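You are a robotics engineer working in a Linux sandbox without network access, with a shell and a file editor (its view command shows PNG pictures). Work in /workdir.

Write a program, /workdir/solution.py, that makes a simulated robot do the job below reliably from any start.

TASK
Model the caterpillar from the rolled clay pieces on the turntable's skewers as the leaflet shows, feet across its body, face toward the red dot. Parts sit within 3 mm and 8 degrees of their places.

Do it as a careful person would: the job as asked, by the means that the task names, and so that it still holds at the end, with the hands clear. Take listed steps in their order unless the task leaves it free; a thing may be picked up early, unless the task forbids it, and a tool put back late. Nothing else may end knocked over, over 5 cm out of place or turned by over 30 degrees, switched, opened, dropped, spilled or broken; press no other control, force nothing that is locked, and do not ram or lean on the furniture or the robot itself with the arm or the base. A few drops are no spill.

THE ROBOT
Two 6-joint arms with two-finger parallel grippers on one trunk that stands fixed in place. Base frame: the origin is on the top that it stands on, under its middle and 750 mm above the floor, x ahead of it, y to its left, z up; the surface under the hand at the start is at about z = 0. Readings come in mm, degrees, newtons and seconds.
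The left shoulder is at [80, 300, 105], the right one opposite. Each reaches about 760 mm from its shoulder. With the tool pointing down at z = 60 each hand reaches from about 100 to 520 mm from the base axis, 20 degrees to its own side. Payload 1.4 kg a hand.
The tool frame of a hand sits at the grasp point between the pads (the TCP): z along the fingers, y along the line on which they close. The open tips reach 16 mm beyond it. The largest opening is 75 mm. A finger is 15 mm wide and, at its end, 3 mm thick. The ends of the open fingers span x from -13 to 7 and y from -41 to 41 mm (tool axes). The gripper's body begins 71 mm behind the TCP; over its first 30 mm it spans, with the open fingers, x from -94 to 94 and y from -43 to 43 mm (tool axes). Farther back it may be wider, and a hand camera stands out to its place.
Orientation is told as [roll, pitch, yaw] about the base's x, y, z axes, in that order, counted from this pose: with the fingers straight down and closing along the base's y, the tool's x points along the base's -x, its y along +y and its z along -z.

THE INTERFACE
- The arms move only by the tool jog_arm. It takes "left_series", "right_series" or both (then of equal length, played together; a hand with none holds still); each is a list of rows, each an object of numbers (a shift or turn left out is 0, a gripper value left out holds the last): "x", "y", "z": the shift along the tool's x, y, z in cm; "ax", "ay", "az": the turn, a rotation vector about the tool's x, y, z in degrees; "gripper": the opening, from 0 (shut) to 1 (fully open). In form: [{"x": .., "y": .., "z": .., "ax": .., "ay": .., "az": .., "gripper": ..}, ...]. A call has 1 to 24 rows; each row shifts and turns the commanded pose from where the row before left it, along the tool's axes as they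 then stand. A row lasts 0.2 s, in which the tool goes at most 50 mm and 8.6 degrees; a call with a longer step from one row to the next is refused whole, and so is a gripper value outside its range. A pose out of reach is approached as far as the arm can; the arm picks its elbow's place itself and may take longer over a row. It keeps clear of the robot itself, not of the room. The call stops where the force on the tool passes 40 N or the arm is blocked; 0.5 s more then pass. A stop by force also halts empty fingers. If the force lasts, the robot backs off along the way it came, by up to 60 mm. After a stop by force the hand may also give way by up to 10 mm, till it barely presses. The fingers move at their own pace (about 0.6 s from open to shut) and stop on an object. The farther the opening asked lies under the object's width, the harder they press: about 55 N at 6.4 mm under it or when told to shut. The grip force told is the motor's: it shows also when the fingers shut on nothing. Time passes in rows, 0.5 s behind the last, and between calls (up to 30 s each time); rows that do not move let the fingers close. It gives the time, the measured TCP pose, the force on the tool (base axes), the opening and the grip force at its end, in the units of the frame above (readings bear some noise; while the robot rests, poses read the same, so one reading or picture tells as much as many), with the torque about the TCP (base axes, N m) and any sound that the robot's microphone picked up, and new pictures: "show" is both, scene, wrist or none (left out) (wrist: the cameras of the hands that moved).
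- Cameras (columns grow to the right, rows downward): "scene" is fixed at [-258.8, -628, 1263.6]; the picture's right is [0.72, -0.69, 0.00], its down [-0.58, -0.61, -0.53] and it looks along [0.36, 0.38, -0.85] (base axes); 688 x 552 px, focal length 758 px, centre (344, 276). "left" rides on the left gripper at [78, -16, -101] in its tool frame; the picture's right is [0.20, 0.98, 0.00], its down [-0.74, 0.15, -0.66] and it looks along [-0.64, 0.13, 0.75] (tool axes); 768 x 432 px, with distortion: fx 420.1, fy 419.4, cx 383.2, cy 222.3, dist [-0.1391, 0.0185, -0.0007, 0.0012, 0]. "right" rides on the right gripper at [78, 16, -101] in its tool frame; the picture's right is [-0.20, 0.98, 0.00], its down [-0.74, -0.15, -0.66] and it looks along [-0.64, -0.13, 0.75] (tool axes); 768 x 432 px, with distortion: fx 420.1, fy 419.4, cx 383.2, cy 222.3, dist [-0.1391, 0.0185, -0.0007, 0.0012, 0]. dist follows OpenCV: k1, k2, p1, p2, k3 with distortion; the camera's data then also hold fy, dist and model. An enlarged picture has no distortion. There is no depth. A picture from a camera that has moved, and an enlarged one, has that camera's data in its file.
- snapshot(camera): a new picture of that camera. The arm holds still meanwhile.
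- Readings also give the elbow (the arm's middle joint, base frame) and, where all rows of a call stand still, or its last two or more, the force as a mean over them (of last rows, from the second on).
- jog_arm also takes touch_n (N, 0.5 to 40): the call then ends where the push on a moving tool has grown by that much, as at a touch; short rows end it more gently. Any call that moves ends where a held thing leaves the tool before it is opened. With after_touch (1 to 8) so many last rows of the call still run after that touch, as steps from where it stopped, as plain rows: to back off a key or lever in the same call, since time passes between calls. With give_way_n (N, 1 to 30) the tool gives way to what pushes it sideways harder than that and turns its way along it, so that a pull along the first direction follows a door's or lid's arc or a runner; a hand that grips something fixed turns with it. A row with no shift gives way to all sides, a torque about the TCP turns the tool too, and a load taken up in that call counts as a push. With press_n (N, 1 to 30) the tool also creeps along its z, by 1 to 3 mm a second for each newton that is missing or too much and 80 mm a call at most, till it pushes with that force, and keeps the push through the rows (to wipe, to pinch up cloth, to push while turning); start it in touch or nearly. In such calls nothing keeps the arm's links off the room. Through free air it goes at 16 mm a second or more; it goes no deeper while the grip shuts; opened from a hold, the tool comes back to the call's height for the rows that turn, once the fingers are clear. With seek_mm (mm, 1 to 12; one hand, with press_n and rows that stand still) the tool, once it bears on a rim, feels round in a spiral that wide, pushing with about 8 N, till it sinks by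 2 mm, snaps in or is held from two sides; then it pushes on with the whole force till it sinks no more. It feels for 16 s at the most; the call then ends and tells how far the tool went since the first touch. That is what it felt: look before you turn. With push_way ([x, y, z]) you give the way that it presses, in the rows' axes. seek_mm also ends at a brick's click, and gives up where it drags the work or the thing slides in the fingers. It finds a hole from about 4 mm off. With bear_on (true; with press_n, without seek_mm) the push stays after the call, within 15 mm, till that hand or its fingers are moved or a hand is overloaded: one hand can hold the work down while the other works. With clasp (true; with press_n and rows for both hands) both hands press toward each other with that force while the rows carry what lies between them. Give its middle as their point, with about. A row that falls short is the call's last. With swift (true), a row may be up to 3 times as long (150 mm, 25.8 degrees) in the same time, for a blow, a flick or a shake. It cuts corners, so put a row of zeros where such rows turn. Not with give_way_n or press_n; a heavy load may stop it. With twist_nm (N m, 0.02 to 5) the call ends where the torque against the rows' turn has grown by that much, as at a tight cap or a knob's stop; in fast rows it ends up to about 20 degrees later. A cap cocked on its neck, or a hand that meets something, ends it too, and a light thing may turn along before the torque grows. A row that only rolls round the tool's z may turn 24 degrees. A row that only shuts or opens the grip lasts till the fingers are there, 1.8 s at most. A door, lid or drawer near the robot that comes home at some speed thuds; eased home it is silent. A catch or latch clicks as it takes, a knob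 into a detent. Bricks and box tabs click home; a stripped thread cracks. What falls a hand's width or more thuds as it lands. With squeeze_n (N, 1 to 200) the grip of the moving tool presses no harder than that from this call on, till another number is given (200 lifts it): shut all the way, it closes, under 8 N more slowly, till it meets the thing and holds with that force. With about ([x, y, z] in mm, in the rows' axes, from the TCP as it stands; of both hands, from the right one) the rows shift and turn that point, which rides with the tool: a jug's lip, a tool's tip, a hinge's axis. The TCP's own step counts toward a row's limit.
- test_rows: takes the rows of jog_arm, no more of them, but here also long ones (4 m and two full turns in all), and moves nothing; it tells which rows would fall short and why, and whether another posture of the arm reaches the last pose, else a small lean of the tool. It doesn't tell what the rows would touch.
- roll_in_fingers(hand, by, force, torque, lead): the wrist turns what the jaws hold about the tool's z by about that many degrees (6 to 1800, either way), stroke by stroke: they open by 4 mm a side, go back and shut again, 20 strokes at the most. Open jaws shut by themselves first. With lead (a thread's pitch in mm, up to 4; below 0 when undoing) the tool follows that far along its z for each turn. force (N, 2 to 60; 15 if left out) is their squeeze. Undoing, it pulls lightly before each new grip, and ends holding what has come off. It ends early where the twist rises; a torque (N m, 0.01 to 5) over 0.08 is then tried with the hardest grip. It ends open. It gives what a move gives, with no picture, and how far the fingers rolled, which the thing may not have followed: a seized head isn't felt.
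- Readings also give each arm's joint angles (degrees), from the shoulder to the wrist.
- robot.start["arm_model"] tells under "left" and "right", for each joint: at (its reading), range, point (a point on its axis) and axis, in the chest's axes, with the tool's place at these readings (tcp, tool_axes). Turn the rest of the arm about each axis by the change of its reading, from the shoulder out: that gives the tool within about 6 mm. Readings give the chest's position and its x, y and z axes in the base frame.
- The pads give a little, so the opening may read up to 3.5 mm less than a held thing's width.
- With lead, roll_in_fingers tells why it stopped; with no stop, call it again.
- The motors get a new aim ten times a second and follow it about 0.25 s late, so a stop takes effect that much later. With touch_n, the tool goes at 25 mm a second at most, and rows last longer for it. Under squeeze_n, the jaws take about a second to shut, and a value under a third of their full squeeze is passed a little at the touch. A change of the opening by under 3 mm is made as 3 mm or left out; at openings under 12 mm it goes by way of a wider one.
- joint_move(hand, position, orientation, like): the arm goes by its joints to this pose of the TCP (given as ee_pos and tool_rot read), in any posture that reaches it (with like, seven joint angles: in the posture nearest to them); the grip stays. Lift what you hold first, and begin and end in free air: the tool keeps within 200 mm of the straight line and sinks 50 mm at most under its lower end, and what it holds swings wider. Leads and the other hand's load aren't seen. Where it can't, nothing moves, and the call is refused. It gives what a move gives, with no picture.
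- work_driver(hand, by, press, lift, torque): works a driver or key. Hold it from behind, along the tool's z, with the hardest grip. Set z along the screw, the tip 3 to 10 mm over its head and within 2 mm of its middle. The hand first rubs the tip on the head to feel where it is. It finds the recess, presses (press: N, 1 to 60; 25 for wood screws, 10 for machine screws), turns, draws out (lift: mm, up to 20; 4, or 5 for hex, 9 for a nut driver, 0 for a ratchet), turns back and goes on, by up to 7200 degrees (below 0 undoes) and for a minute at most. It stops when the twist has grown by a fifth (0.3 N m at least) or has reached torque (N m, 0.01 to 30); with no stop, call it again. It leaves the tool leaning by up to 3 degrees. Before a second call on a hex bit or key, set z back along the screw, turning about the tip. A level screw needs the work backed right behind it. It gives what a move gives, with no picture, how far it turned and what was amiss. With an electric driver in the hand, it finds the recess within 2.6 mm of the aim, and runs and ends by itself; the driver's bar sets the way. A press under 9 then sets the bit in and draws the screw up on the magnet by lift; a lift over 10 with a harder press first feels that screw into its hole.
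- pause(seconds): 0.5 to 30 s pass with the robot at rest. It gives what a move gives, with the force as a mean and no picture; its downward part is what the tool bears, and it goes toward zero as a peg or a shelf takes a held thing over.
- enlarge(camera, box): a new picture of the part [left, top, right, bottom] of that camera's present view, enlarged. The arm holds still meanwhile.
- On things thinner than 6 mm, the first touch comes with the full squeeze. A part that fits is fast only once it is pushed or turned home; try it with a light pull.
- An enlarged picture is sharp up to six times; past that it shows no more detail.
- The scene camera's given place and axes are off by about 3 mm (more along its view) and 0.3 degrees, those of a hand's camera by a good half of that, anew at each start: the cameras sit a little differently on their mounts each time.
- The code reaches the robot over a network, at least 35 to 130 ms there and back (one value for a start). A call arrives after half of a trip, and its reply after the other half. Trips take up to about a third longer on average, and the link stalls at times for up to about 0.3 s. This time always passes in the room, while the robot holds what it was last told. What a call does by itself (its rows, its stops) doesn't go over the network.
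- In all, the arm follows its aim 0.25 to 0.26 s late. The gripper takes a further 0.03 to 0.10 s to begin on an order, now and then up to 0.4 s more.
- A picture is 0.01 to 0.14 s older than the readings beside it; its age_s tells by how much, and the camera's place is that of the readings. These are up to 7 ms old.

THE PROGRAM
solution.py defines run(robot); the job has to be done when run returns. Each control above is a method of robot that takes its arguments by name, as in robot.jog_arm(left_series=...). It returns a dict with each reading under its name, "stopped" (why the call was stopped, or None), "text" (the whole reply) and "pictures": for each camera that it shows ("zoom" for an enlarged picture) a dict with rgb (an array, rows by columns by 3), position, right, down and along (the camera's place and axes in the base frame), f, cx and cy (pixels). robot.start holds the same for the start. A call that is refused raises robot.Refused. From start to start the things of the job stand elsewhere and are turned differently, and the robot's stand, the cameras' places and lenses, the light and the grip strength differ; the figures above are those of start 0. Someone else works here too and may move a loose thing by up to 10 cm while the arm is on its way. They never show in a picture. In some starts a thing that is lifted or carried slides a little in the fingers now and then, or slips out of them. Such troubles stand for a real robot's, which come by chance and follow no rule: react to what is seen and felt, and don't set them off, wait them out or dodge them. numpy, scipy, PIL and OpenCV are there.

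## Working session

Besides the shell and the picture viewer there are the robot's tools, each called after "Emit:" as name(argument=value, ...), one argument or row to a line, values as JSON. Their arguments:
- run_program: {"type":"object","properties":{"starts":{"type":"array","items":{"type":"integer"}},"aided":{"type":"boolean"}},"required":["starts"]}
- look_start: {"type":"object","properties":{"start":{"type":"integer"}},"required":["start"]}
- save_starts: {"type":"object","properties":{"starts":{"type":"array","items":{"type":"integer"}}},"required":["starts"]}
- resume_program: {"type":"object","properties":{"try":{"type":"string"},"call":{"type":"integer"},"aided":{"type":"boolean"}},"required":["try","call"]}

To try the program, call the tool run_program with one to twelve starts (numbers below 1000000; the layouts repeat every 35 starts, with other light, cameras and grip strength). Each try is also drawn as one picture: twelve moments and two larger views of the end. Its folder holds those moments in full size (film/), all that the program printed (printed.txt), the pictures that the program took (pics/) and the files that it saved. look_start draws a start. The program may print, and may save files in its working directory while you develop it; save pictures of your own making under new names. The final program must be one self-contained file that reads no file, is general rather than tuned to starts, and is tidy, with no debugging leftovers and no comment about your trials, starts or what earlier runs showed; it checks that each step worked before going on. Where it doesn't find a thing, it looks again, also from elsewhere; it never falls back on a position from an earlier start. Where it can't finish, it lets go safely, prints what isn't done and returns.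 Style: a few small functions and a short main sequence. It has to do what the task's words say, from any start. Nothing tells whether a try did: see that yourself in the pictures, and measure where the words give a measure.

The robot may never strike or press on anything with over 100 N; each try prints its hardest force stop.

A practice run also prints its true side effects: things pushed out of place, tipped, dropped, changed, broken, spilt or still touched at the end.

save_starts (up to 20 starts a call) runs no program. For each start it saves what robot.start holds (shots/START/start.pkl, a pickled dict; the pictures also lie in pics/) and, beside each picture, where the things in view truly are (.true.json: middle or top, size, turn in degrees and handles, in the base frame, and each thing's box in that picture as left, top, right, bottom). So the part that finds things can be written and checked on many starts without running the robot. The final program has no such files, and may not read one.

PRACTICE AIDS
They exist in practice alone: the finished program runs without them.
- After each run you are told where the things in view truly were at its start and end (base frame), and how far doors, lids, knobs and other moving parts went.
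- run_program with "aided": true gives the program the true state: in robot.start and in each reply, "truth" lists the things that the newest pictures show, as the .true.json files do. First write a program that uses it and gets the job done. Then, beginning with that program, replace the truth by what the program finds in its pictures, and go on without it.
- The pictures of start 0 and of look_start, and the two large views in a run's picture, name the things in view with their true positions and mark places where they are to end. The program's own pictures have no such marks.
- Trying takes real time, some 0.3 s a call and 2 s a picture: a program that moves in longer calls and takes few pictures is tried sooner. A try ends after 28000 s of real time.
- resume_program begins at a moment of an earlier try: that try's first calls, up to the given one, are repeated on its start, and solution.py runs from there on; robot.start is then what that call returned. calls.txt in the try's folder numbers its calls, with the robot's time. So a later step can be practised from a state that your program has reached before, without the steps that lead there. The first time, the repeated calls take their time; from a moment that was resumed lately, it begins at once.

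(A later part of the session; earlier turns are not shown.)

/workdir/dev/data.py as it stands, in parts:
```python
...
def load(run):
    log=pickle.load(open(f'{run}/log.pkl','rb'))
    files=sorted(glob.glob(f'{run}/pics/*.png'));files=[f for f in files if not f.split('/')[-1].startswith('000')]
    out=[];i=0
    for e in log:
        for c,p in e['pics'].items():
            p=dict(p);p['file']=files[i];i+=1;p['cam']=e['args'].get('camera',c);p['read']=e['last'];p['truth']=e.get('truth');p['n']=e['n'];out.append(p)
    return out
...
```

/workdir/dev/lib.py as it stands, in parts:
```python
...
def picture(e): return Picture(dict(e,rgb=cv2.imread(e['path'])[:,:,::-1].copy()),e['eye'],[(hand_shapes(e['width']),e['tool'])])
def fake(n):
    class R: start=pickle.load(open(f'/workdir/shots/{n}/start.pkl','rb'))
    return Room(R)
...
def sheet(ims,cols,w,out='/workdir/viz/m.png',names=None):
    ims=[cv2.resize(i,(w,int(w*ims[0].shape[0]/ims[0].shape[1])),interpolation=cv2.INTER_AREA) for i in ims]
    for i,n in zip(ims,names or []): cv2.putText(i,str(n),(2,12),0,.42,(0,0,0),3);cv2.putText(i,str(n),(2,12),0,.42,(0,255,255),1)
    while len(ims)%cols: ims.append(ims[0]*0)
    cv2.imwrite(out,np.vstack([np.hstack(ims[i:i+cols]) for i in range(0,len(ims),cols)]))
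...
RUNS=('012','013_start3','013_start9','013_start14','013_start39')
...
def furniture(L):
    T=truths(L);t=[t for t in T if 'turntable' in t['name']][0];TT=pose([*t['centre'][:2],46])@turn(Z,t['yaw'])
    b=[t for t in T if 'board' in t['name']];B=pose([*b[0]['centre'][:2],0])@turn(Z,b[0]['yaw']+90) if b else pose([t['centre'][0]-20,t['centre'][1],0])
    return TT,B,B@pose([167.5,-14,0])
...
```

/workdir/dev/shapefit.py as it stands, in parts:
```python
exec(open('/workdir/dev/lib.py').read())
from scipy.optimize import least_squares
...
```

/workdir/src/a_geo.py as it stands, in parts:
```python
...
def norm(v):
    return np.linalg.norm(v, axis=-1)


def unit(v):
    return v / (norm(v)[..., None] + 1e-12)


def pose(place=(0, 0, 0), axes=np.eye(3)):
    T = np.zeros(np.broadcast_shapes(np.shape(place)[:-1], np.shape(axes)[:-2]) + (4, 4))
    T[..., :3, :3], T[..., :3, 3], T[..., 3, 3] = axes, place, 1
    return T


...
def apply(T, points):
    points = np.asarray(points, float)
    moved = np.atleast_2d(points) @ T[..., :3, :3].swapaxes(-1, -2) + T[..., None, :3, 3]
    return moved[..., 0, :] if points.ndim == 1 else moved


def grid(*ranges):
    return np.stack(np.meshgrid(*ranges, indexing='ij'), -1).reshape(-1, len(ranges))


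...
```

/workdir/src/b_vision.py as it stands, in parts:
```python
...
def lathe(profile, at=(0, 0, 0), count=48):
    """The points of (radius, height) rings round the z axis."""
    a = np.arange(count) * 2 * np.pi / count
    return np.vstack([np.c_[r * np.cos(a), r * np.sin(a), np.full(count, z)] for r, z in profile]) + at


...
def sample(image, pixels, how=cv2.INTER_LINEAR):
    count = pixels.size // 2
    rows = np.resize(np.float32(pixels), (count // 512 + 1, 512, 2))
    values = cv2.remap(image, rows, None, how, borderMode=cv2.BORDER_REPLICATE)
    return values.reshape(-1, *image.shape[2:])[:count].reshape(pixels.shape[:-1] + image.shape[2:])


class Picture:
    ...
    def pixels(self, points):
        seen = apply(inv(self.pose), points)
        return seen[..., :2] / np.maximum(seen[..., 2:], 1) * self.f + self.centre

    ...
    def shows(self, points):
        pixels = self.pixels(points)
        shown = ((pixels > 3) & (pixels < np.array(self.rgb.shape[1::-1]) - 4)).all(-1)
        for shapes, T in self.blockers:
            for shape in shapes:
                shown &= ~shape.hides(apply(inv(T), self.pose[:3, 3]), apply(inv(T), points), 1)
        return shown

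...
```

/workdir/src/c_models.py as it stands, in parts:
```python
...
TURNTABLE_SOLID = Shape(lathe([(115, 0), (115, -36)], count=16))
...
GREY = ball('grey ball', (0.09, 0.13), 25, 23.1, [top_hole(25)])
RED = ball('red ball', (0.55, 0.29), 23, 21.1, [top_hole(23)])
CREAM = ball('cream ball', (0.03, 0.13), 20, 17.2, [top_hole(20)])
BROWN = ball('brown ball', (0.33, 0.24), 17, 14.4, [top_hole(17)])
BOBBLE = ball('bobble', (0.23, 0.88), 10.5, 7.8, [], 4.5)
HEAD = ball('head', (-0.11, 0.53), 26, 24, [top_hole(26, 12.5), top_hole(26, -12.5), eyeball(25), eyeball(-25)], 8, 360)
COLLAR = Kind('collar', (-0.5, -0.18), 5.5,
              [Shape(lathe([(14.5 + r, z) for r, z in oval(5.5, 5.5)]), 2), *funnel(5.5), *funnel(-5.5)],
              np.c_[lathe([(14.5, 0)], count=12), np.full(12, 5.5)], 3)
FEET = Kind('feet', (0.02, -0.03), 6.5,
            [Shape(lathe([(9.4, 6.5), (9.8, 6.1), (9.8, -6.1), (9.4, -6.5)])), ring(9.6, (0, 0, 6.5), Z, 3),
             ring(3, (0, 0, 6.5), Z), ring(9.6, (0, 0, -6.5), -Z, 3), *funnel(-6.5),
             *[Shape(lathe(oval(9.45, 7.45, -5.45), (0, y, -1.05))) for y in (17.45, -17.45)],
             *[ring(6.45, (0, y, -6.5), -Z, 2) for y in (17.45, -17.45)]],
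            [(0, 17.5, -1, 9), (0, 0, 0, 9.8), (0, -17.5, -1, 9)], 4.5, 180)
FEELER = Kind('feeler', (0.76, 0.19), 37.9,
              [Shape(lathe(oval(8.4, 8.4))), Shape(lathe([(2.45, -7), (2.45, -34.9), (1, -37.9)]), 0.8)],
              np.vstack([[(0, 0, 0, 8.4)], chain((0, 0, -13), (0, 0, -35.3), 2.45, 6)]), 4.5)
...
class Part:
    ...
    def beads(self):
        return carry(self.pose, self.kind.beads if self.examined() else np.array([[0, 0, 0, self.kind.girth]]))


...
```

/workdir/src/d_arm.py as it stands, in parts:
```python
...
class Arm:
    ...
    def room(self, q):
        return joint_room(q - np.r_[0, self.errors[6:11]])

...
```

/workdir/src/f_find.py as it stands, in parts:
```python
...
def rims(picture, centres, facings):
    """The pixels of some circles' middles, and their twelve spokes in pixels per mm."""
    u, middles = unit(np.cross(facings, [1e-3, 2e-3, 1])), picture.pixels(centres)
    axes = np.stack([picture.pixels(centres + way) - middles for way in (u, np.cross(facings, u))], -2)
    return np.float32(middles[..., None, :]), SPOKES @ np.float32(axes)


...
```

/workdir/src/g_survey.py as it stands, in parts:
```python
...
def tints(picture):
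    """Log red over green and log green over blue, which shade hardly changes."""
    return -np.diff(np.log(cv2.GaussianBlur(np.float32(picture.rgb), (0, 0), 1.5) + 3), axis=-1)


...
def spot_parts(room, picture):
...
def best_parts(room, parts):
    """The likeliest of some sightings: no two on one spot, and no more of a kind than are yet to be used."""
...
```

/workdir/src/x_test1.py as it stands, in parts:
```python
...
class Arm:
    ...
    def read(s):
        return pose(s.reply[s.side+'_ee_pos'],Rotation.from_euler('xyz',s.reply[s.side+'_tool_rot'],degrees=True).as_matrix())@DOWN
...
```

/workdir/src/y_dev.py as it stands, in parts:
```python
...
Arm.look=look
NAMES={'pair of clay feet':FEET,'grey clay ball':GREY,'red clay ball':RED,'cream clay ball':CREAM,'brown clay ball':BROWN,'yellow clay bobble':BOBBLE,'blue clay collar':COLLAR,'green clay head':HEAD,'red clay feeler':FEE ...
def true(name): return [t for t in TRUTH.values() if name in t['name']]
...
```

View /workdir/viz/m.png

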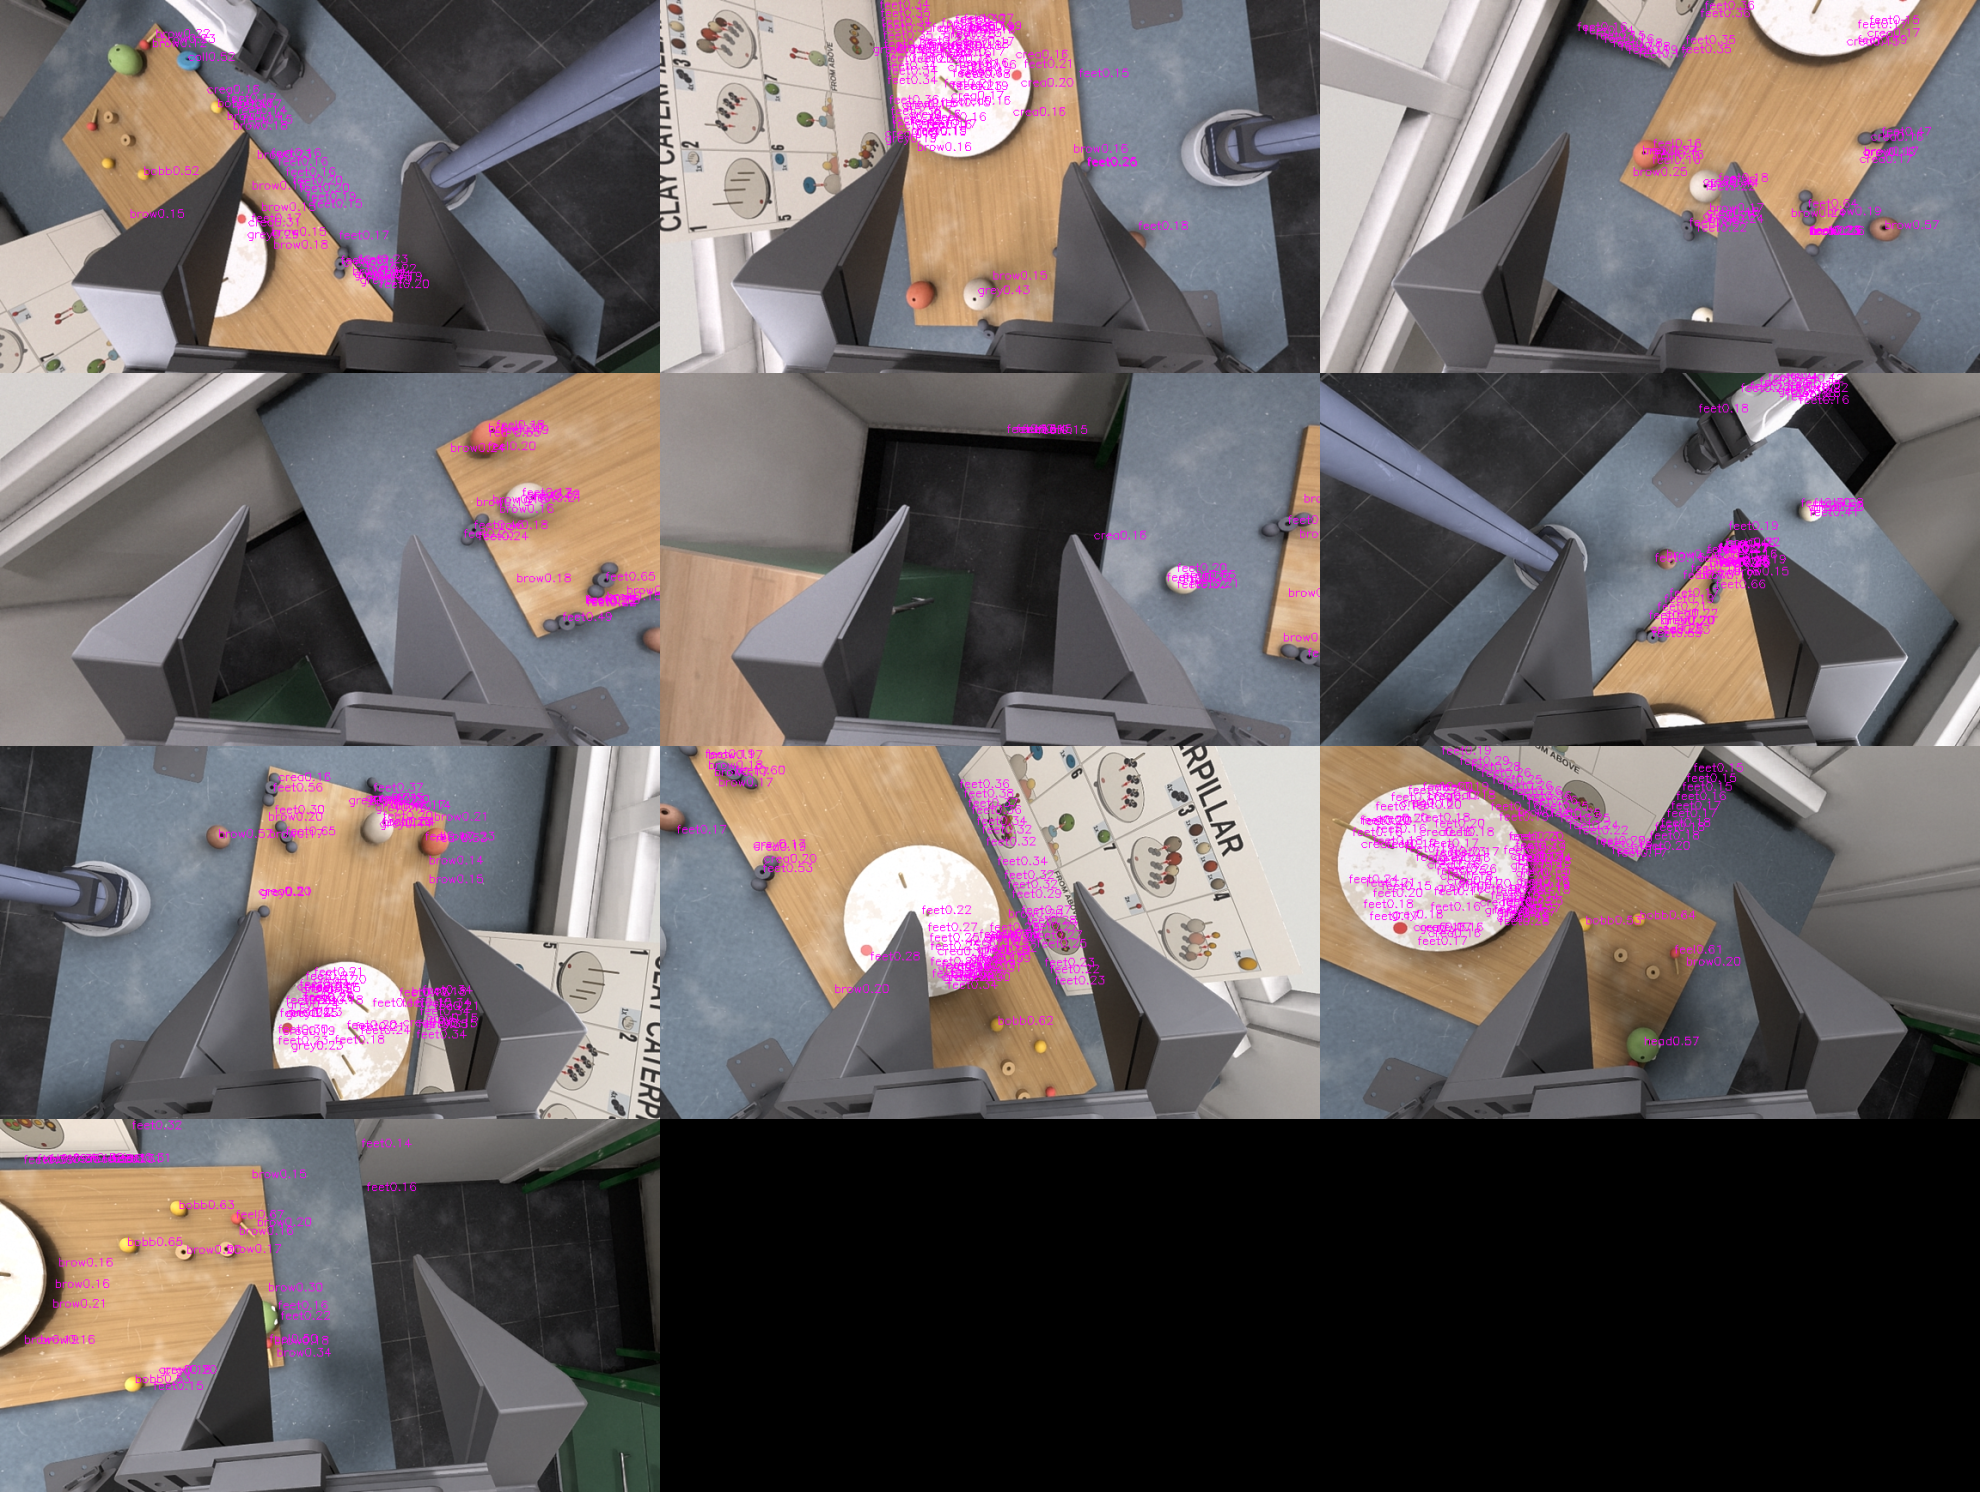

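```bash
cd /workdir; cat > /tmp/g3.py <<'E'
exec(open('/workdir/dev/lib.py').read())
NAMES={'pair of clay feet':FEET,'grey clay ball':GREY,'red clay ball':RED,'cream clay ball':CREAM,'brown clay ball':BROWN,'yellow clay bobble':BOBBLE,'blue clay collar':COLLAR,'green clay head':HEAD,'red clay feeler':FEELER}
for r in RUNS:
    L=pickle.load(open(f'/tmp/L_{r}.pkl','rb'));TT,B,LF=furniture(L);room=fake(0)
    room.turntable,room.board,room.leaflet=TT,B,LF
    S=[e for e in L if e['tag']=='survey'];T=[]
    for e in S:
        for t in e['truth']:
            if t['name'] in NAMES and all(norm(np.subtract(t['centre'],u['centre']))>3 for u in T): T.append(t)
    P=sum((spot_parts(room,picture(e)) for e in S),[]);K=best_parts(room,P)
    print(r,len(T))
    for t in T:
        k=NAMES[t['name']];c=np.array(t['centre'][:2]);near=[p for p in P if norm(p.pose[:2,3]-c)<22]
        print('  ',k.name,t['centre'],'OK' if any(p.kind is k and p in near for p in K) else 'MISS',np.sort([p.score for p in near if p.kind is k])[::-1][:3],'other',max([(round(p.score,2),p.kind.name) for p in near if p.kind is not k],default=''))
    F=[p for p in P if all(norm(p.pose[:2,3]-t['centre'][:2])>30 for t in T)];print('   FP',*[f"{p.kind.name[:4]} {p.score:.2f} {p.pose[:2,3].astype(int)}" for p in sorted(F,key=lambda p:-p.score)[:5]])
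E
python3 /tmp/g3.py
```

```text
012 15
   feet [199.0, 211.0, 17.0] OK [0.56 0.49 0.46] other (np.float64(0.22), 'cream ball')
   grey ball [375.0, 184.0, 34.0] OK [0.47 0.44 0.44] other (np.float64(0.39), 'cream ball')
   feet [232.0, 143.0, 17.0] OK [0.66 0.65 0.65] other 
   red ball [481.0, 183.0, 32.0] OK [0.55 0.54 0.53] other (np.float64(0.3), 'brown ball')
   bobble [191.0, -336.0, 19.0] OK [0.53 0.46] other (np.float64(0.17), 'feet')
   feet [200.0, 9.0, 17.0] OK [0.61 0.59 0.53] other (np.float64(0.25), 'cream ball')
   cream ball [276.0, 372.0, 20.0] OK [0.65 0.53] other (np.float64(0.41), 'feet')
   bobble [437.0, -427.0, 19.0] OK [0.64 0.63] other 
   feet [371.0, 255.0, 14.0] OK [0.54 0.46 0.37] other (np.float64(0.15), 'brown ball')
   brown ball [132.0, 120.0, 16.0] OK [0.57 0.57 0.54] other (np.float64(0.18), 'feet')
   bobble [389.0, -354.0, 19.0] OK [0.65 0.62 0.53] other 
   collar [177.0, -441.0, 14.0] OK [0.52] other 
   head [262.0, -523.0, 35.0] OK [0.57] other 
   feeler [207.0, -529.0, 16.0] OK [0.5] other (np.float64(0.34), 'brown ball')
   feeler [405.0, -516.0, 16.0] OK [0.67 0.61] other (np.float64(0.2), 'brown ball')
   FP feet 0.39 [ 408 -242] feet 0.39 [ 516 -254] feet 0.39 [ 516 -238] feet 0.39 [ 514 -128] feet 0.38 [ 514 -142]
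013_start3 15
   feet [360.0, 48.0, 17.0] OK [0.67 0.66 0.65] other (np.float64(0.2), 'cream ball')
   grey ball [306.0, 284.0, 25.0] OK [0.56 0.52 0.16] other (np.float64(0.38), 'cream ball')
   feet [204.0, 140.0, 17.0] OK [0.45 0.44 0.4 ] other (np.float64(0.18), 'brown ball')
   red ball [481.0, 107.0, 32.0] OK [0.48 0.47 0.45] other (np.float64(0.41), 'brown ball')
   bobble [319.0, -471.0, 19.0] OK [0.66 0.64] other 
   feet [190.0, 39.0, 15.0] OK [0.4  0.38 0.36] other (np.float64(0.2), 'cream ball')
   cream ball [65.0, -48.0, 19.0] OK [0.72 0.69 0.65] other (np.float64(0.31), 'feet')
   bobble [431.0, -558.0, 19.0] OK [0.64 0.63] other 
   feet [283.0, -58.0, 17.0] OK [0.66 0.63 0.63] other (np.float64(0.22), 'cream ball')
   brown ball [507.0, 5.0, 25.0] OK [0.55 0.5 ] other (np.float64(0.35), 'cream ball')
   bobble [313.0, -606.0, 19.0] OK [0.64 0.64] other 
   collar [197.0, -167.0, 16.0] OK [0.67 0.67 0.66] other 
   head [120.0, -514.0, 24.0] MISS [] other 
   feeler [387.0, -564.0, 16.0] OK [0.66 0.66] other (np.float64(0.24), 'brown ball')
   feeler [381.0, -642.0, 16.0] OK [0.66 0.63] other (np.float64(0.16), 'brown ball')
   FP grey 0.40 [ 534 -362] crea 0.39 [ 532 -144] feet 0.39 [ 524 -350] feet 0.38 [ 522 -376] feet 0.38 [ 526 -410]
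013_start9 15
   feet [196.0, 119.0, 17.0] OK [0.45 0.44 0.39] other (np.float64(0.2), 'cream ball')
   grey ball [461.0, 226.0, 34.0] OK [0.52 0.47 0.42] other (np.float64(0.38), 'cream ball')
   red ball [436.0, 310.0, 32.0] OK [0.54 0.5  0.48] other (np.float64(0.25), 'brown ball')
   bobble [325.0, -352.0, 19.0] OK [0.59 0.53] other 
   feet [264.0, 338.0, 17.0] OK [0.51 0.4 ] other (np.float64(0.25), 'cream ball')
   cream ball [333.0, 314.0, 29.0] OK [0.61 0.56 0.47] other (np.float64(0.32), 'grey ball')
   bobble [366.0, -274.0, 19.0] OK [0.62 0.6  0.6 ] other 
   feet [347.0, 216.0, 17.0] OK [0.65 0.5  0.47] other (np.float64(0.25), 'brown ball')
   brown ball [296.0, 143.0, 25.0] OK [0.5  0.49 0.48] other (np.float64(0.15), 'red ball')
   bobble [327.0, -291.0, 19.0] OK [0.63 0.6  0.6 ] other 
   collar [398.0, -440.0, 16.0] OK [0.67 0.64] other 
   head [209.0, -350.0, 35.0] OK [0.6  0.56] other 
   feeler [476.0, -367.0, 16.0] OK [0.64 0.64 0.6 ] other 
   feeler [494.0, -300.0, 16.0] OK [0.65 0.62 0.61] other (np.float64(0.18), 'brown ball')
   feet [602.0, 205.0, 7.0] OK [0.45 0.37 0.34] other 
   FP feel 0.55 [372  50] crea 0.43 [534  32] crea 0.43 [534  30] crea 0.42 [534  42] grey 0.41 [536  28]
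013_start14 15
   feet [180.0, -45.0, 10.0] OK [0.42 0.39 0.38] other (np.float64(0.16), 'cream ball')
   grey ball [554.0, 64.0, 24.0] OK [0.59 0.21] other (np.float64(0.49), 'cream ball')
   feet [455.0, -26.0, 17.0] OK [0.64 0.62 0.62] other 
   red ball [350.0, 139.0, 32.0] OK [0.6  0.58 0.58] other (np.float64(0.3), 'brown ball')
   bobble [263.0, -593.0, 19.0] OK [0.66] other 
   feet [99.0, -71.0, 7.0] MISS [0.42 0.4  0.37] other 
   cream ball [341.0, 57.0, 29.0] OK [0.64 0.63 0.63] other (np.float64(0.22), 'grey ball')
   bobble [362.0, -675.0, 9.0] OK [0.71 0.68] other 
   feet [214.0, 123.0, 17.0] OK [0.58 0.56 0.49] other (np.float64(0.28), 'cream ball')
   bobble [199.0, -467.0, 19.0] OK [0.47] other (np.float64(0.13), 'feet')
   collar [404.0, -566.0, 16.0] OK [0.7  0.67] other 
   head [436.0, -472.0, 35.0] OK [0.6  0.57] other 
   feeler [312.0, -426.0, 16.0] OK [0.64 0.63 0.58] other 
   feeler [452.0, -584.0, 16.0] OK [0.64 0.62] other 
   brown ball [279.0, 139.0, 25.0] OK [0.56 0.56 0.54] other (np.float64(0.25), 'feet')
   FP feet 0.42 [ 526 -172] feet 0.41 [ 528 -154] grey 0.40 [ 536 -168] grey 0.38 [ 534 -368] feet 0.38 [ 526 -374]
013_start39 15
   feet [164.0, 263.0, 7.0] OK [0.38 0.35 0.32] other (np.float64(0.2), 'cream ball')
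   grey ball [480.0, 333.0, 34.0] OK [0.53 0.52 0.52] other (np.float64(0.38), 'cream ball')
   feet [199.0, 208.0, 17.0] OK [0.52 0.45 0.42] other (np.float64(0.21), 'cream ball')
   red ball [355.0, 351.0, 32.0] OK [0.59 0.55 0.5 ] other (np.float64(0.29), 'brown ball')
   bobble [164.0, -318.0, 9.0] OK [0.7 0.7] other (np.float64(0.21), 'feet')
   feet [309.0, 122.0, 17.0] OK [0.67 0.63 0.55] other (np.float64(0.25), 'brown ball')
   cream ball [383.0, 183.0, 29.0] OK [0.66 0.64 0.58] other (np.float64(0.24), 'grey ball')
   bobble [287.0, -280.0, 19.0] OK [0.62 0.61 0.59] other 
   feet [220.0, 354.0, 17.0] OK [0.51 0.33 0.24] other (np.float64(0.26), 'cream ball')
   brown ball [371.0, 292.0, 25.0] OK [0.51 0.51 0.46] other 
   bobble [227.0, -405.0, 19.0] OK [0.65 0.56] other 
   collar [300.0, -436.0, 16.0] OK [0.66 0.61 0.57] other 
   head [431.0, -289.0, 35.0] OK [0.57 0.56 0.55] other 
   feeler [185.0, -142.0, 23.0] OK [0.71 0.69 0.69] other (np.float64(0.2), 'feet')
   feeler [242.0, -306.0, 16.0] OK [0.63 0.56] other (np.float64(0.19), 'brown ball')
   FP grey 0.41 [532  46] crea 0.36 [530  36] grey 0.35 [534  34] grey 0.35 [ 532 -172] grey 0.34 [534  20]
```

```bash
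cd /workdir; cat > /tmp/g4.py <<'E'
exec(open('/workdir/dev/lib.py').read())
NAMES={'pair of clay feet':FEET,'grey clay ball':GREY,'red clay ball':RED,'cream clay ball':CREAM,'brown clay ball':BROWN,'yellow clay bobble':BOBBLE,'blue clay collar':COLLAR,'green clay head':HEAD,'red clay feeler':FEELER}
from collections import defaultdict
D=defaultdict(list)
for r in RUNS:
    L=pickle.load(open(f'/tmp/L_{r}.pkl','rb'))
    for e in L:
        if e['tag']!='survey' and 'wide' not in e['tag']: continue
        pic=picture(e);tn=tints(pic)
        for t in e['truth']:
            if t['name'] not in NAMES: continue
            k=NAMES[t['name']];c=np.array(t['centre'],float)
            if k is FEELER or norm(c-pic.pose[:3,3])>700 or not pic.shows(c+lathe([(k.radius+5,0)],count=8)).all(): continue
            rad=19 if k is COLLAR else k.beads[0,3]
            m,s=rims(pic,c[None],unit(pic.pose[:3,3]-c)[None])
            D[k.name].append([np.median(sample(pic.lab,m+s*.65*rad)[...,0]),*np.median(sample(tn,m+s*.65*rad)[0],0)])
for k,v in D.items():
    v=np.array(v);print(k,len(v),np.percentile(v[:,0],[1,10,50,90,99]),np.percentile(v[:,1],[1,10,50,90,99]),np.percentile(v[:,2],[1,10,50,90,99]))
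ims=[cv2.imread(f'shots/{i}/pics/'+sorted(f for f in os.listdir(f'shots/{i}/pics') if 'left' in f and f.endswith('png'))[0]) for i in range(35)]
sheet(ims,7,280)
E
python3 /tmp/g4.py
```

```text
bobble 71 [53.94 62.67 75.95 83.33 86.56] [0.1  0.17 0.24 0.3  0.31] [0.59 0.71 0.89 1.   1.03]
feet 106 [23.67 32.14 41.79 49.62 51.81] [-0.12 -0.12  0.01  0.05  0.1 ] [-0.11 -0.1  -0.04  0.01  0.04]
collar 25 [35.39 48.01 59.91 71.83 76.8 ] [-0.62 -0.57 -0.49 -0.41 -0.37] [-0.23 -0.22 -0.17 -0.12 -0.11]
red ball 22 [42.95 48.97 56.48 65.11 68.43] [0.41 0.43 0.56 0.59 0.62] [0.22 0.23 0.29 0.33 0.34]
brown ball 26 [29.35 36.61 46.53 52.66 57.06] [0.2  0.26 0.33 0.37 0.41] [0.15 0.15 0.23 0.29 0.31]
grey ball 19 [55.02 62.82 75.4  82.78 84.3 ] [-0.06  0.04  0.09  0.11  0.15] [0.06 0.06 0.13 0.17 0.18]
cream ball 22 [80.   84.53 89.98 95.65 98.51] [-0.09  0.    0.04  0.08  0.11] [0.05 0.08 0.15 0.19 0.22]
head 17 [51.51 57.7  71.27 76.37 76.84] [-0.21 -0.19 -0.11 -0.07 -0.07] [0.45 0.48 0.53 0.58 0.59]
```

View /workdir/viz/m.png

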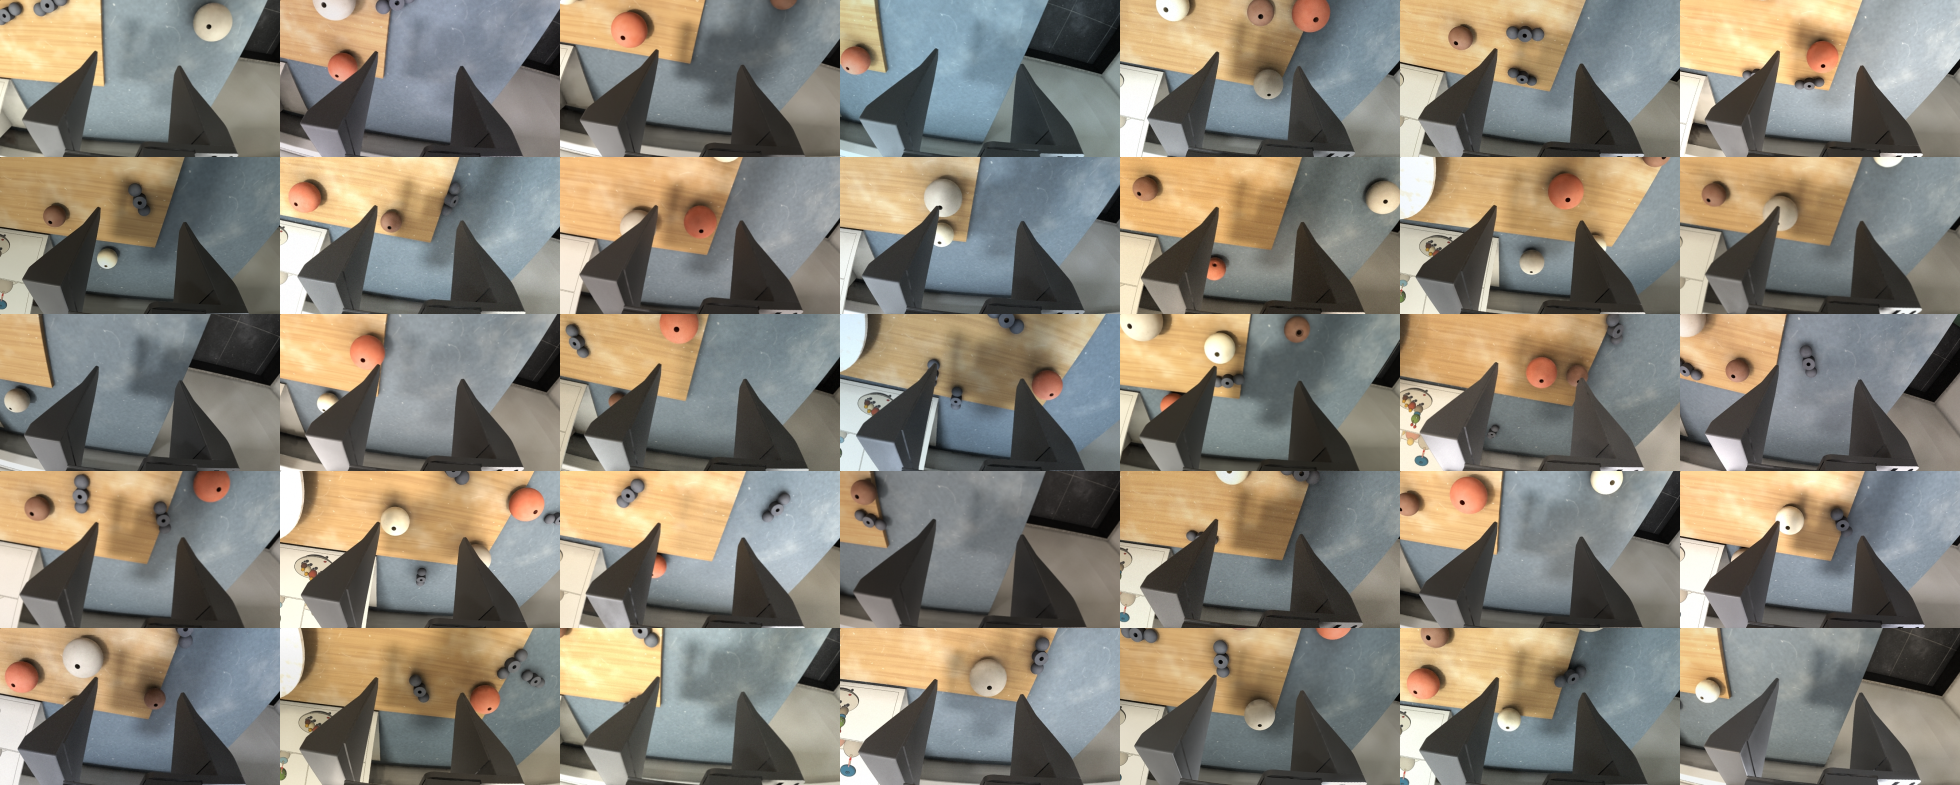

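```bash
cd /workdir; cat > /tmp/g4.py <<'E'
exec(open('/workdir/dev/lib.py').read())
NAMES={'pair of clay feet':FEET,'grey clay ball':GREY,'red clay ball':RED,'cream clay ball':CREAM,'brown clay ball':BROWN,'yellow clay bobble':BOBBLE,'blue clay collar':COLLAR,'green clay head':HEAD,'red clay feeler':FEELER}
from collections import defaultdict
D=defaultdict(list)
def t3(pic): return np.dstack([tints(pic),pic.lab[...,0]/200])
for r in RUNS:
    L=pickle.load(open(f'/tmp/L_{r}.pkl','rb'));TT,B,LF=furniture(L);W={}
    for s in ('left','right'):
        w=[]
        for e in L:
            if e['tag']=='cal' and e['side']==s:
                pic=picture(e);pic.blockers.append(([TURNTABLE_SOLID],TT));P=apply(TT,lathe([(140,-36),(170,-36)]));P=P[pic.shows(P)];w.append(np.median(sample(t3(pic),pic.pixels(P)),0))
        W[s]=np.median(w,0);print(r,s,W[s],np.std(w,0))
    for e in L:
        if e['tag']!='survey' and 'wide' not in e['tag']: continue
        pic=picture(e);tn=t3(pic)-W[e['side']]+[.24,.39,.35]
        for t in e['truth']:
            if t['name'] not in NAMES: continue
            k=NAMES[t['name']];c=np.array(t['centre'],float)
            if norm(c-pic.pose[:3,3])>700 or not pic.shows(c+lathe([(k.radius+5,0)],count=8)).all(): continue
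            if k is FEELER:
                G=c+grid(np.arange(-25,25),np.arange(-25,25),[2]);red=cv2.blur(sample(tn,pic.pixels(G))[:,0].reshape(50,50),(9,9));c=G[red.argmax()]
            rad=19 if k is COLLAR else k.beads[0,3]
            m,s=rims(pic,c[None],unit(pic.pose[:3,3]-c)[None])
            D[k.name].append(np.median(sample(tn,m+s*.65*rad)[0],0))
for k,v in D.items():
    v=np.array(v);print(k,len(v),*[np.percentile(v[:,i],[1,10,50,90,99]) for i in range(3)])
E
python3 /tmp/g4.py
```

```text
012 left [0.24 0.33 0.28] [0.01 0.01 0.02]
012 right [0.22 0.33 0.31] [0.01 0.01 0.03]
013_start3 left [0.1  0.32 0.3 ] [0.06 0.1  0.02]
013_start3 right [0.24 0.38 0.29] [0.01 0.02 0.02]
013_start9 left [0.26 0.41 0.29] [0.   0.01 0.02]
013_start9 right [0.29 0.44 0.29] [0.01 0.01 0.03]
013_start14 left [0.22 0.38 0.28] [0.01 0.01 0.02]
013_start14 right [0.19 0.39 0.28] [0.01 0.02 0.02]
013_start39 left [0.25 0.42 0.34] [0.01 0.01 0.02]
013_start39 right [0.26 0.43 0.26] [0.01 0.01 0.02]
bobble 71 [0.14 0.18 0.24 0.26 0.27] [0.64 0.72 0.89 0.98 1.01] [0.33 0.38 0.44 0.47 0.49]
feet 106 [-0.    0.01  0.02  0.04  0.05] [-0.05 -0.04 -0.02 -0.01  0.  ] [0.15 0.21 0.27 0.3  0.32]
collar 25 [-0.52 -0.52 -0.49 -0.44 -0.38] [-0.2  -0.18 -0.17 -0.15 -0.12] [0.23 0.31 0.37 0.42 0.44]
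red ball 22 [0.53 0.55 0.57 0.59 0.6 ] [0.28 0.28 0.3  0.31 0.31] [0.28 0.32 0.34 0.37 0.38]
brown ball 26 [0.31 0.31 0.34 0.36 0.37] [0.21 0.22 0.24 0.25 0.26] [0.17 0.25 0.28 0.32 0.34]
grey ball 19 [0.08 0.08 0.09 0.1  0.1 ] [0.11 0.11 0.13 0.14 0.14] [0.35 0.38 0.43 0.47 0.49]
cream ball 22 [0.   0.03 0.06 0.08 0.08] [0.08 0.12 0.15 0.18 0.18] [0.47 0.49 0.51 0.54 0.54]
feeler 32 [0.65 0.7  0.74 0.83 0.87] [0.11 0.14 0.19 0.21 0.28] [0.26 0.27 0.33 0.36 0.37]
head 17 [-0.16 -0.14 -0.13 -0.13 -0.12] [0.48 0.48 0.5  0.54 0.54] [0.33 0.37 0.42 0.44 0.45]
```

```bash
cd /workdir; cat > /tmp/t.py <<'E'
import json,glob,numpy as np
for i in range(35):
    T={}
    for f in glob.glob(f'shots/{i}/pics/*.true.json'):
        j=json.load(open(f));j=j if isinstance(j,list) else j.get('things',j)
        for t in j: T[t['name']]=t
    if i==0: print(list(T)); print(T['modelling turntable'])
    print(i,*[(n[-9:],t['centre'],t['yaw']) for n,t in T.items() if 'clay' not in n])
E
python3 /tmp/t.py
```

```text
['modelling turntable', 'pair of clay feet', 'grey clay ball', 'red clay ball', 'yellow clay bobble', 'cream clay ball', 'brown clay ball', 'blue clay collar', 'green clay head', 'red clay feeler']
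{'name': 'modelling turntable', 'centre': [376.0, -156.0, 74.0], 'size': [224.0, 224.0, 128.0], 'yaw': -90.0, 'tilt': 0, 'foot_top_z': [10.0, 138.0]}
0 ('turntable', [376.0, -156.0, 74.0], -90.0)
1 ('turntable', [365.0, -152.0, 74.0], -91.0)
2 ('turntable', [326.0, -106.0, 74.0], -90.0) ('are board', [306.0, -106.0, 12.0], -90.0)
3 ('turntable', [376.0, -256.0, 74.0], -90.0)
4 ('turntable', [372.0, -39.0, 74.0], -90.0) ('are board', [352.0, -39.0, 12.0], -90.0)
5 ('turntable', [376.0, -56.0, 74.0], -90.0)
6 ('turntable', [376.0, -56.0, 74.0], -90.0)
7 ('turntable', [376.0, -56.0, 74.0], -90.0)
8 ('turntable', [368.0, -64.0, 74.0], -89.0) ('are board', [348.0, -64.0, 12.0], -89.0)
9 ('turntable', [347.0, -51.0, 74.0], 163.0)
10 ('turntable', [376.0, -106.0, 74.0], -90.0) ('are board', [356.0, -106.0, 12.0], -90.0) ('r leaflet', [620.0, -120.0, 133.0], -90.0)
11 ('turntable', [376.0, -56.0, 74.0], -90.0) ('are board', [356.0, -56.0, 12.0], -90.0)
12 ('turntable', [367.0, 58.0, 74.0], -89.0)
13 ('turntable', [376.0, -56.0, 74.0], -90.0) ('are board', [356.0, -56.0, 12.0], -90.0)
14 ('turntable', [376.0, -256.0, 74.0], -90.0)
15 ('turntable', [376.0, -156.0, 74.0], -90.0) ('are board', [356.0, -156.0, 12.0], -90.0)
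16 ('turntable', [376.0, -106.0, 74.0], -90.0) ('are board', [356.0, -106.0, 12.0], -90.0)
17 ('turntable', [376.0, 44.0, 74.0], -90.0) ('are board', [356.0, 44.0, 12.0], -90.0)
18 ('turntable', [369.0, -117.0, 74.0], -89.0)
19 ('turntable', [371.0, -15.0, 74.0], -90.0) ('are board', [351.0, -15.0, 12.0], -90.0)
20 ('turntable', [376.0, -156.0, 74.0], -90.0)
21 ('turntable', [376.0, -56.0, 74.0], -90.0) ('are board', [356.0, -56.0, 12.0], -90.0) ('r leaflet', [620.0, -70.0, 133.0], -90.0)
22 ('turntable', [376.0, 44.0, 74.0], -90.0) ('are board', [356.0, 44.0, 12.0], -90.0)
23 ('turntable', [376.0, -56.0, 74.0], -90.0) ('are board', [356.0, -56.0, 12.0], -90.0)
24 ('turntable', [376.0, -256.0, 74.0], -90.0) ('are board', [356.0, -256.0, 12.0], -90.0)
25 ('turntable', [375.0, -41.0, 74.0], -90.0) ('are board', [355.0, -41.0, 12.0], -90.0)
26 ('turntable', [376.0, -156.0, 74.0], -90.0) ('are board', [356.0, -156.0, 12.0], -90.0)
27 ('turntable', [376.0, -56.0, 74.0], -90.0)
28 ('turntable', [376.0, -56.0, 74.0], -90.0)
29 ('turntable', [376.0, 44.0, 74.0], -90.0)
30 ('turntable', [376.0, -156.0, 74.0], -90.0) ('are board', [356.0, -156.0, 12.0], -90.0)
31 ('turntable', [302.0, -7.0, 74.0], 162.0) ('r leaflet', [570.0, -20.0, 133.0], -90.0)
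32 ('turntable', [376.0, -56.0, 74.0], -90.0) ('are board', [356.0, -56.0, 12.0], -90.0)
33 ('turntable', [370.0, -56.0, 74.0], -91.0)
34 ('turntable', [376.0, -256.0, 74.0], -90.0)
```

```bash
cd /workdir; sed -n 60,142p src/x_test1.py; head -c 3000 runs/011_start17/printed.txt; ls runs/011_start17 | head -30
```

```text
        T=s.tool();w=s.width
        pic=Picture(shot,s.eye(),[(FINGER,T@pose([0,w/2,0])),(FINGER2,T@pose([0,-w/2,0])),(PALM,T)])
        n=len(LOG);cv2.imwrite(f'v{n:03d}_{tag}.png',shot['rgb'][:,:,::-1])
        LOG.append(dict(file=f'v{n:03d}_{tag}.png',tag=tag,f=shot['f'],cx=shot['cx'],cy=shot['cy'],eye=s.eye(),tool=T,width=w,side=s.side,truth=r.get('truth'),read=s.read(),mount=s.mount))
        pickle.dump(LOG,open('log.pkl','wb'))
        return pic
    def learn(s,fit,TT):
        seen=inv(s.eye())@fit.pose
        noise=np.linalg.inv(fit.certainty)+np.diag(np.r_[.6,.6,.4,.1,.1,.15]**2)
        x0=s.x
        for i in range(3):
            r=untwist(inv(TT)@s.eye(s.x+np.vstack([np.zeros(23),np.eye(23)*1e-3]))@seen)
            H=(r[1:]-r[0]).T/1e-3;K=s.P@H.T@np.linalg.inv(H@s.P@H.T+noise)
            if i==0: print('innovation',r[0],fit.quality)
            s.x=x0-K@(r[0]+H@(x0-s.x))
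        s.P=s.P-K@H@s.P
    def things(s,name): return [t for t in s.truth if name in t['name']]
def orient(az,pitch,side=0): return turn(Z,az)@turn(Y,-np.asarray(pitch))@turn(X,side)@DOWN
def calibrate(arm,TT):
    b=BASES[arm.side][:3,3];c=TT[:3,3];az=np.degrees(np.arctan2(c[1]-b[1],c[0]-b[0]))
    for da,pitch,side,roll,h in ((0,35,0,0,190),(0,45,0,60,190),(0,35,25,-60,200),(0,35,-25,0,180),(0,55,-20,80,220),(0,25,0,-80,170),(0,50,20,0,240)):
        R=orient(az,pitch,side)@turn(Z,roll)
        view=(R@arm.mount)[:3,:3]@unit(np.array([0,-.25,1]))
        T=pose(c+[0,0,20]-view*(h+70))@R@pose(-arm.mount[:3,3])
        if joint_room(arm.joints(T))<4 or T[2,3]<165: print('skip',T[:3,3],arm.joints(T));continue
        arm.move(T,joint=True)
        pic=arm.look(tag='cal')
        fit=Fit([pic],TURNTABLE,slide(pic,TURNTABLE,TT,45),[20,6])
        if fit.quality>.6: arm.learn(fit,TT)
        else: print('bad',fit.quality)
    print(arm.x)
def run(robot):
    arm=Arm(robot,'left')
    truth=robot.start['truth']
    t=[t for t in truth if 'turntable' in t['name']][0]
    TT=pose([*t['centre'][:2],46])@turn(Z,t['yaw'])
    calibrate(arm,TT)
    b=BASES['left'][:3,3]
    feet=sorted([t for t in truth if 'feet' in t['name'] and t['tilt']==0],key=lambda t:-t['centre'][0])
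    jobs=[(feet[0],1,6.5),([t for t in truth if 'red clay ball' in t['name']][0],1,13+22),(feet[1],2,6.5),([t for t in truth if 'cream' in t['name']][0],2,13+18)]
    for t,k,seat in jobs:
        c=np.array(t['centre'],float);print('=====',t)
        azp=np.degrees(np.arctan2(c[1]-b[1],c[0]-b[0]))
        s=apply(TT,SKEWERS[k]);azq=np.degrees(np.arctan2(s[1]-b[1],s[0]-b[0]))
        best=None
        isf='feet' in t['name']
        for pitch in (20,25,30,15,10,0):
          for az in ([t['yaw']+90,t['yaw']-90] if isf else [azp]):
            for aq in ([0,180] if isf else [-90,-60,-45]):
                depth=(11.5 if isf else 8)
                A=pose(c)@orient(az,pitch)@pose([0,0,-depth]);B=pose(s+[0,0,t['size'][2]/2+8])@orient(aq,pitch)@pose([0,0,-depth])
                sc=min(joint_room(arm.joints(A)),joint_room(arm.joints(pose([0,0,60])@A)),joint_room(arm.joints(B)),12)
                if best is None or sc>best[0]: best=(sc,A,B,pitch)
        sc,A,B,pitch=best;print(sc,pitch)
        w=t['size'][0]
        up=arm.tool();up[2,3]=max(up[2,3],170);arm.move(up) if joint_room(arm.joints(up))>2 else None
        hi=pose([0,0,150])@A
        hi=hi@turn(Y,0)
        q=arm.joints(A);q[1]-=22
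        arm.move(forward(BASES['left'],q),joint=True,grip=w+16)
        arm.look(c,45,'far')
        arm.move(pose([0,0,40])@A,tol=1);arm.look(c,35,'pre')
        arm.move(A,step=15,tol=.7);arm.look(c,35,'at')
        arm.grip(0,squeeze_n=5);print('width',arm.width,arm.reply['left_gripper_force']);arm.look(c,35,'shut')
        arm.move(pose([0,0,40])@A);print('width',arm.width,arm.reply['left_gripper_force'])
        held=inv(A)@pose(c)
        arm.look((arm.tool()@held)[:3,3],35,'held')
        arm.move(forward(BASES['left'],q),joint=True)
        q=arm.joints(B);q[1]-=5
        arm.move(forward(BASES['left'],q),joint=True)
        arm.move(B,tol=1)
        pic=arm.look(tag='hover');fit=Fit([pic],TURNTABLE,TT,[3,1],(8,5,3,3));print('tt',fit.quality,untwist(inv(TT)@fit.pose))
        B=pose(apply(fit.pose,SKEWERS[k])-s)@B
        arm.move(B,tol=.5);arm.look(s,50,'hover2')
        drop=B[2,3]-(46+seat+(B[2,3]-s[2]-t['size'][2]/2-8))
        for d in np.arange(8,drop+7,8).clip(0,drop-1):
            ok=arm.move(pose([0,0,-d])@B,step=5,touch_n=8)
            print(round(d,1),arm.tool()[:3,3]-(pose([0,0,-d])@B)[:3,3],np.array(arm.reply['left_wrist_force']),arm.width)
            if 15<d<33 or not ok: arm.look((arm.tool()@held)[:3,3],50,f'down{int(d)}')
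            if not ok: break
        arm.look((arm.tool()@held)[:3,3],50,'seat')
        arm.grip(w+8);arm.look((arm.tool()@held)[:3,3],50,'open')
        arm.move(B);arm.look(s,70,'after');print(arm.things(t['name']))
skip [288.17 104.71 151.2 ] [-40.94 -16.11 116.52  44.61   1.11   1.58]
skip [308.06 136.55 140.01] [-41.66 -29.66 135.43  29.27   1.87 -58.12]
skip [257.84  15.23 147.59] [-66.45  -2.09 106.36  55.97  37.92  88.59]
skip [332.15 137.45 139.59] [-15.36  -2.76 109.24  51.09 -36.56 -24.15]
skip [346.57 196.47 125.23] [  -1.63  -27.05  142.53   27.67  -47.66 -111.13]
innovation [-6.31  2.54 -1.01 -0.28  2.23 -2.3 ] 0.7371134020618557
skip [204.96  90.05 122.77] [-77.22 -23.44 132.76  41.71  46.07  31.81]
[-7.18  1.3  -0.28 -0.03 -0.    0.03  0.06 -0.06  0.25 -1.83 -0.55  2.67 -0.    0.04 -0.03 -0.    0.    0.83 -0.48  0.23  0.01 -0.   -0.05]
===== {'name': 'pair of clay feet', 'centre': [510.0, 280.0, 17.0], 'size': [20.0, 53.0, 13.0], 'yaw': 95.0, 'tilt': 0, 'foot_top_z': [10.0, 23.0]}
12 20
width 19.2 6.3
width 19.2 6.0
tt 0.900990099009901 [-1.05 -1.44 -0.88 -0.53 -0.06 -0.23]
8.0 [-0.09  0.08  1.56] [ 0.4 -1.6 -1. ] 19.2
16.0 [0.86 0.11 1.37] [0.4 0.3 0. ] 19.2
24.0 [0.93 0.96 0.48] [ 0.9 -0.1  0. ] 19.2
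32.0 [-0.13 -0.23  1.08] [ 1.5  0.5 -0.2] 19.2
40.0 [ 0.04 -0.61  3.07] [ 0.3  0.4 -0.3] 19.2
48.0 [ 0.5  -0.16 -2.27] [-2.6  1.7 -1.3] 19.2
56.0 [ 0.28 -0.15  1.74] [0.6 0.6 0.2] 19.2
64.0 [-0.5  -0.42 -1.93] [ 0.5 -0.7  0.5] 19.2
72.0 [-0.02  0.21  0.79] [ 0.4 -0.2  0.5] 19.2
74.3 [-0.23 -0.19  2.4 ] [-0.7  0.8  0.4] 19.2
[{'name': 'pair of clay feet', 'centre': [467.0, 234.0, 17.0], 'size': [20.0, 53.0, 13.0], 'yaw': -94.0, 'tilt': 0, 'foot_top_z': [10.0, 23.0]}, {'name': 'pair of clay feet', 'centre': [381.0, 52.0, 53.0], 'size': [20.0, 53.0, 13.0], 'yaw': 90.0, 'tilt': 0, 'foot_top_z': [46.0, 59.0]}, {'name': 'pair of clay feet', 'centre': [191.0, 129.0, 14.0], 'size': [20.0, 53.0, 13.0], 'yaw': -138.0, 'tilt': 31, 'foot_top_z': [-3.0, 32.0]}, {'name': 'pair of clay feet', 'centre': [358.0, 317.0, 17.0], 'size': [20.0, 53.0, 13.0], 'yaw': 162.0, 'tilt': 0, 'foot_top_z': [10.0, 23.0]}]
===== {'name': 'red clay ball', 'centre': [428.0, 409.0, 32.0], 'size': [46.0, 46.0, 44.0], 'yaw': 174.0, 'tilt': 0, 'foot_top_z': [10.0, 54.0]}
12 20
width 45.4 6.3
width 45.4 7.0
tt 0.8439716312056738 [-2.71 -0.04 -1.16 -0.51 -0.09 -0.12]
8.0 [ 1.72 -1.09  1.61] [-1.  -1.4  0.4] 45.1
16.0 [ 1.03 -1.75 -3.22] [ 0.4 -1.8  0.9] 45.1
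24.0 [ 1.   -1.43  2.2 ] [ 2.2 -3.3 -0.3] 45.1
32.0 [ 1.24 -1.7   1.8 ] [-2.1  1.3 -1.7] 45.1
40.0 [ 1.3  -1.48  2.39] [ 1.4 -1.3  1.2] 45.1
48.0 [ 1.57 -1.05  1.86] [ 0.8 -1.5  0.5] 45.1
56.0 [ 1.21 -1.23 -0.14] [-0.2 -0.1 -1.2] 45.1
61.3 [ 1.11 -1.01  2.25] [ 0.7 -0.8  0.4] 45.1
[{'name': 'red clay ball', 'centre': [382.0, 53.0, 81.0], 'size': [46.0, 46.0, 44.0], 'yaw': 93.0, 'tilt': 0, 'foot_top_z': [59.0, 103.0]}]
===== {'name': 'pair of clay feet', 'centre': [467.0, 234.0, 17.0], 'size': [20.0, 53.0, 13.0], 'yaw': -94.0, 'tilt': 0, 'foot_top_z': [10.0, 23.0]}
12 20
width 19.2 6.2
width 19.2 5.9
tt 0.7164179104477612 [-1.17 -0.73 -0.1  -0.2  -0.13 -0.23]
8.0 [ 1.49 -1.01  2.57] [ 0.1 -0.5  0.1] 19.2
16.0 [2.33 0.54 0.22] [-0.1  0calls.txt
film
film.png
log.pkl
pics
printed.txt
solution.py
v000_cal.png
v001_far.png
v002_pre.png
v003_at.png
v004_shut.png
v005_held.png
v006_hover.png
v007_hover2.png
v008_down16.png
v009_down24.png
v010_down32.png
v011_seat.png
v012_open.png
v013_after.png
v014_far.png
v015_pre.png
v016_at.png
v017_shut.png
v018_held.png
v019_hover.png
v020_hover2.png
v021_down16.png
v022_down24.png
```

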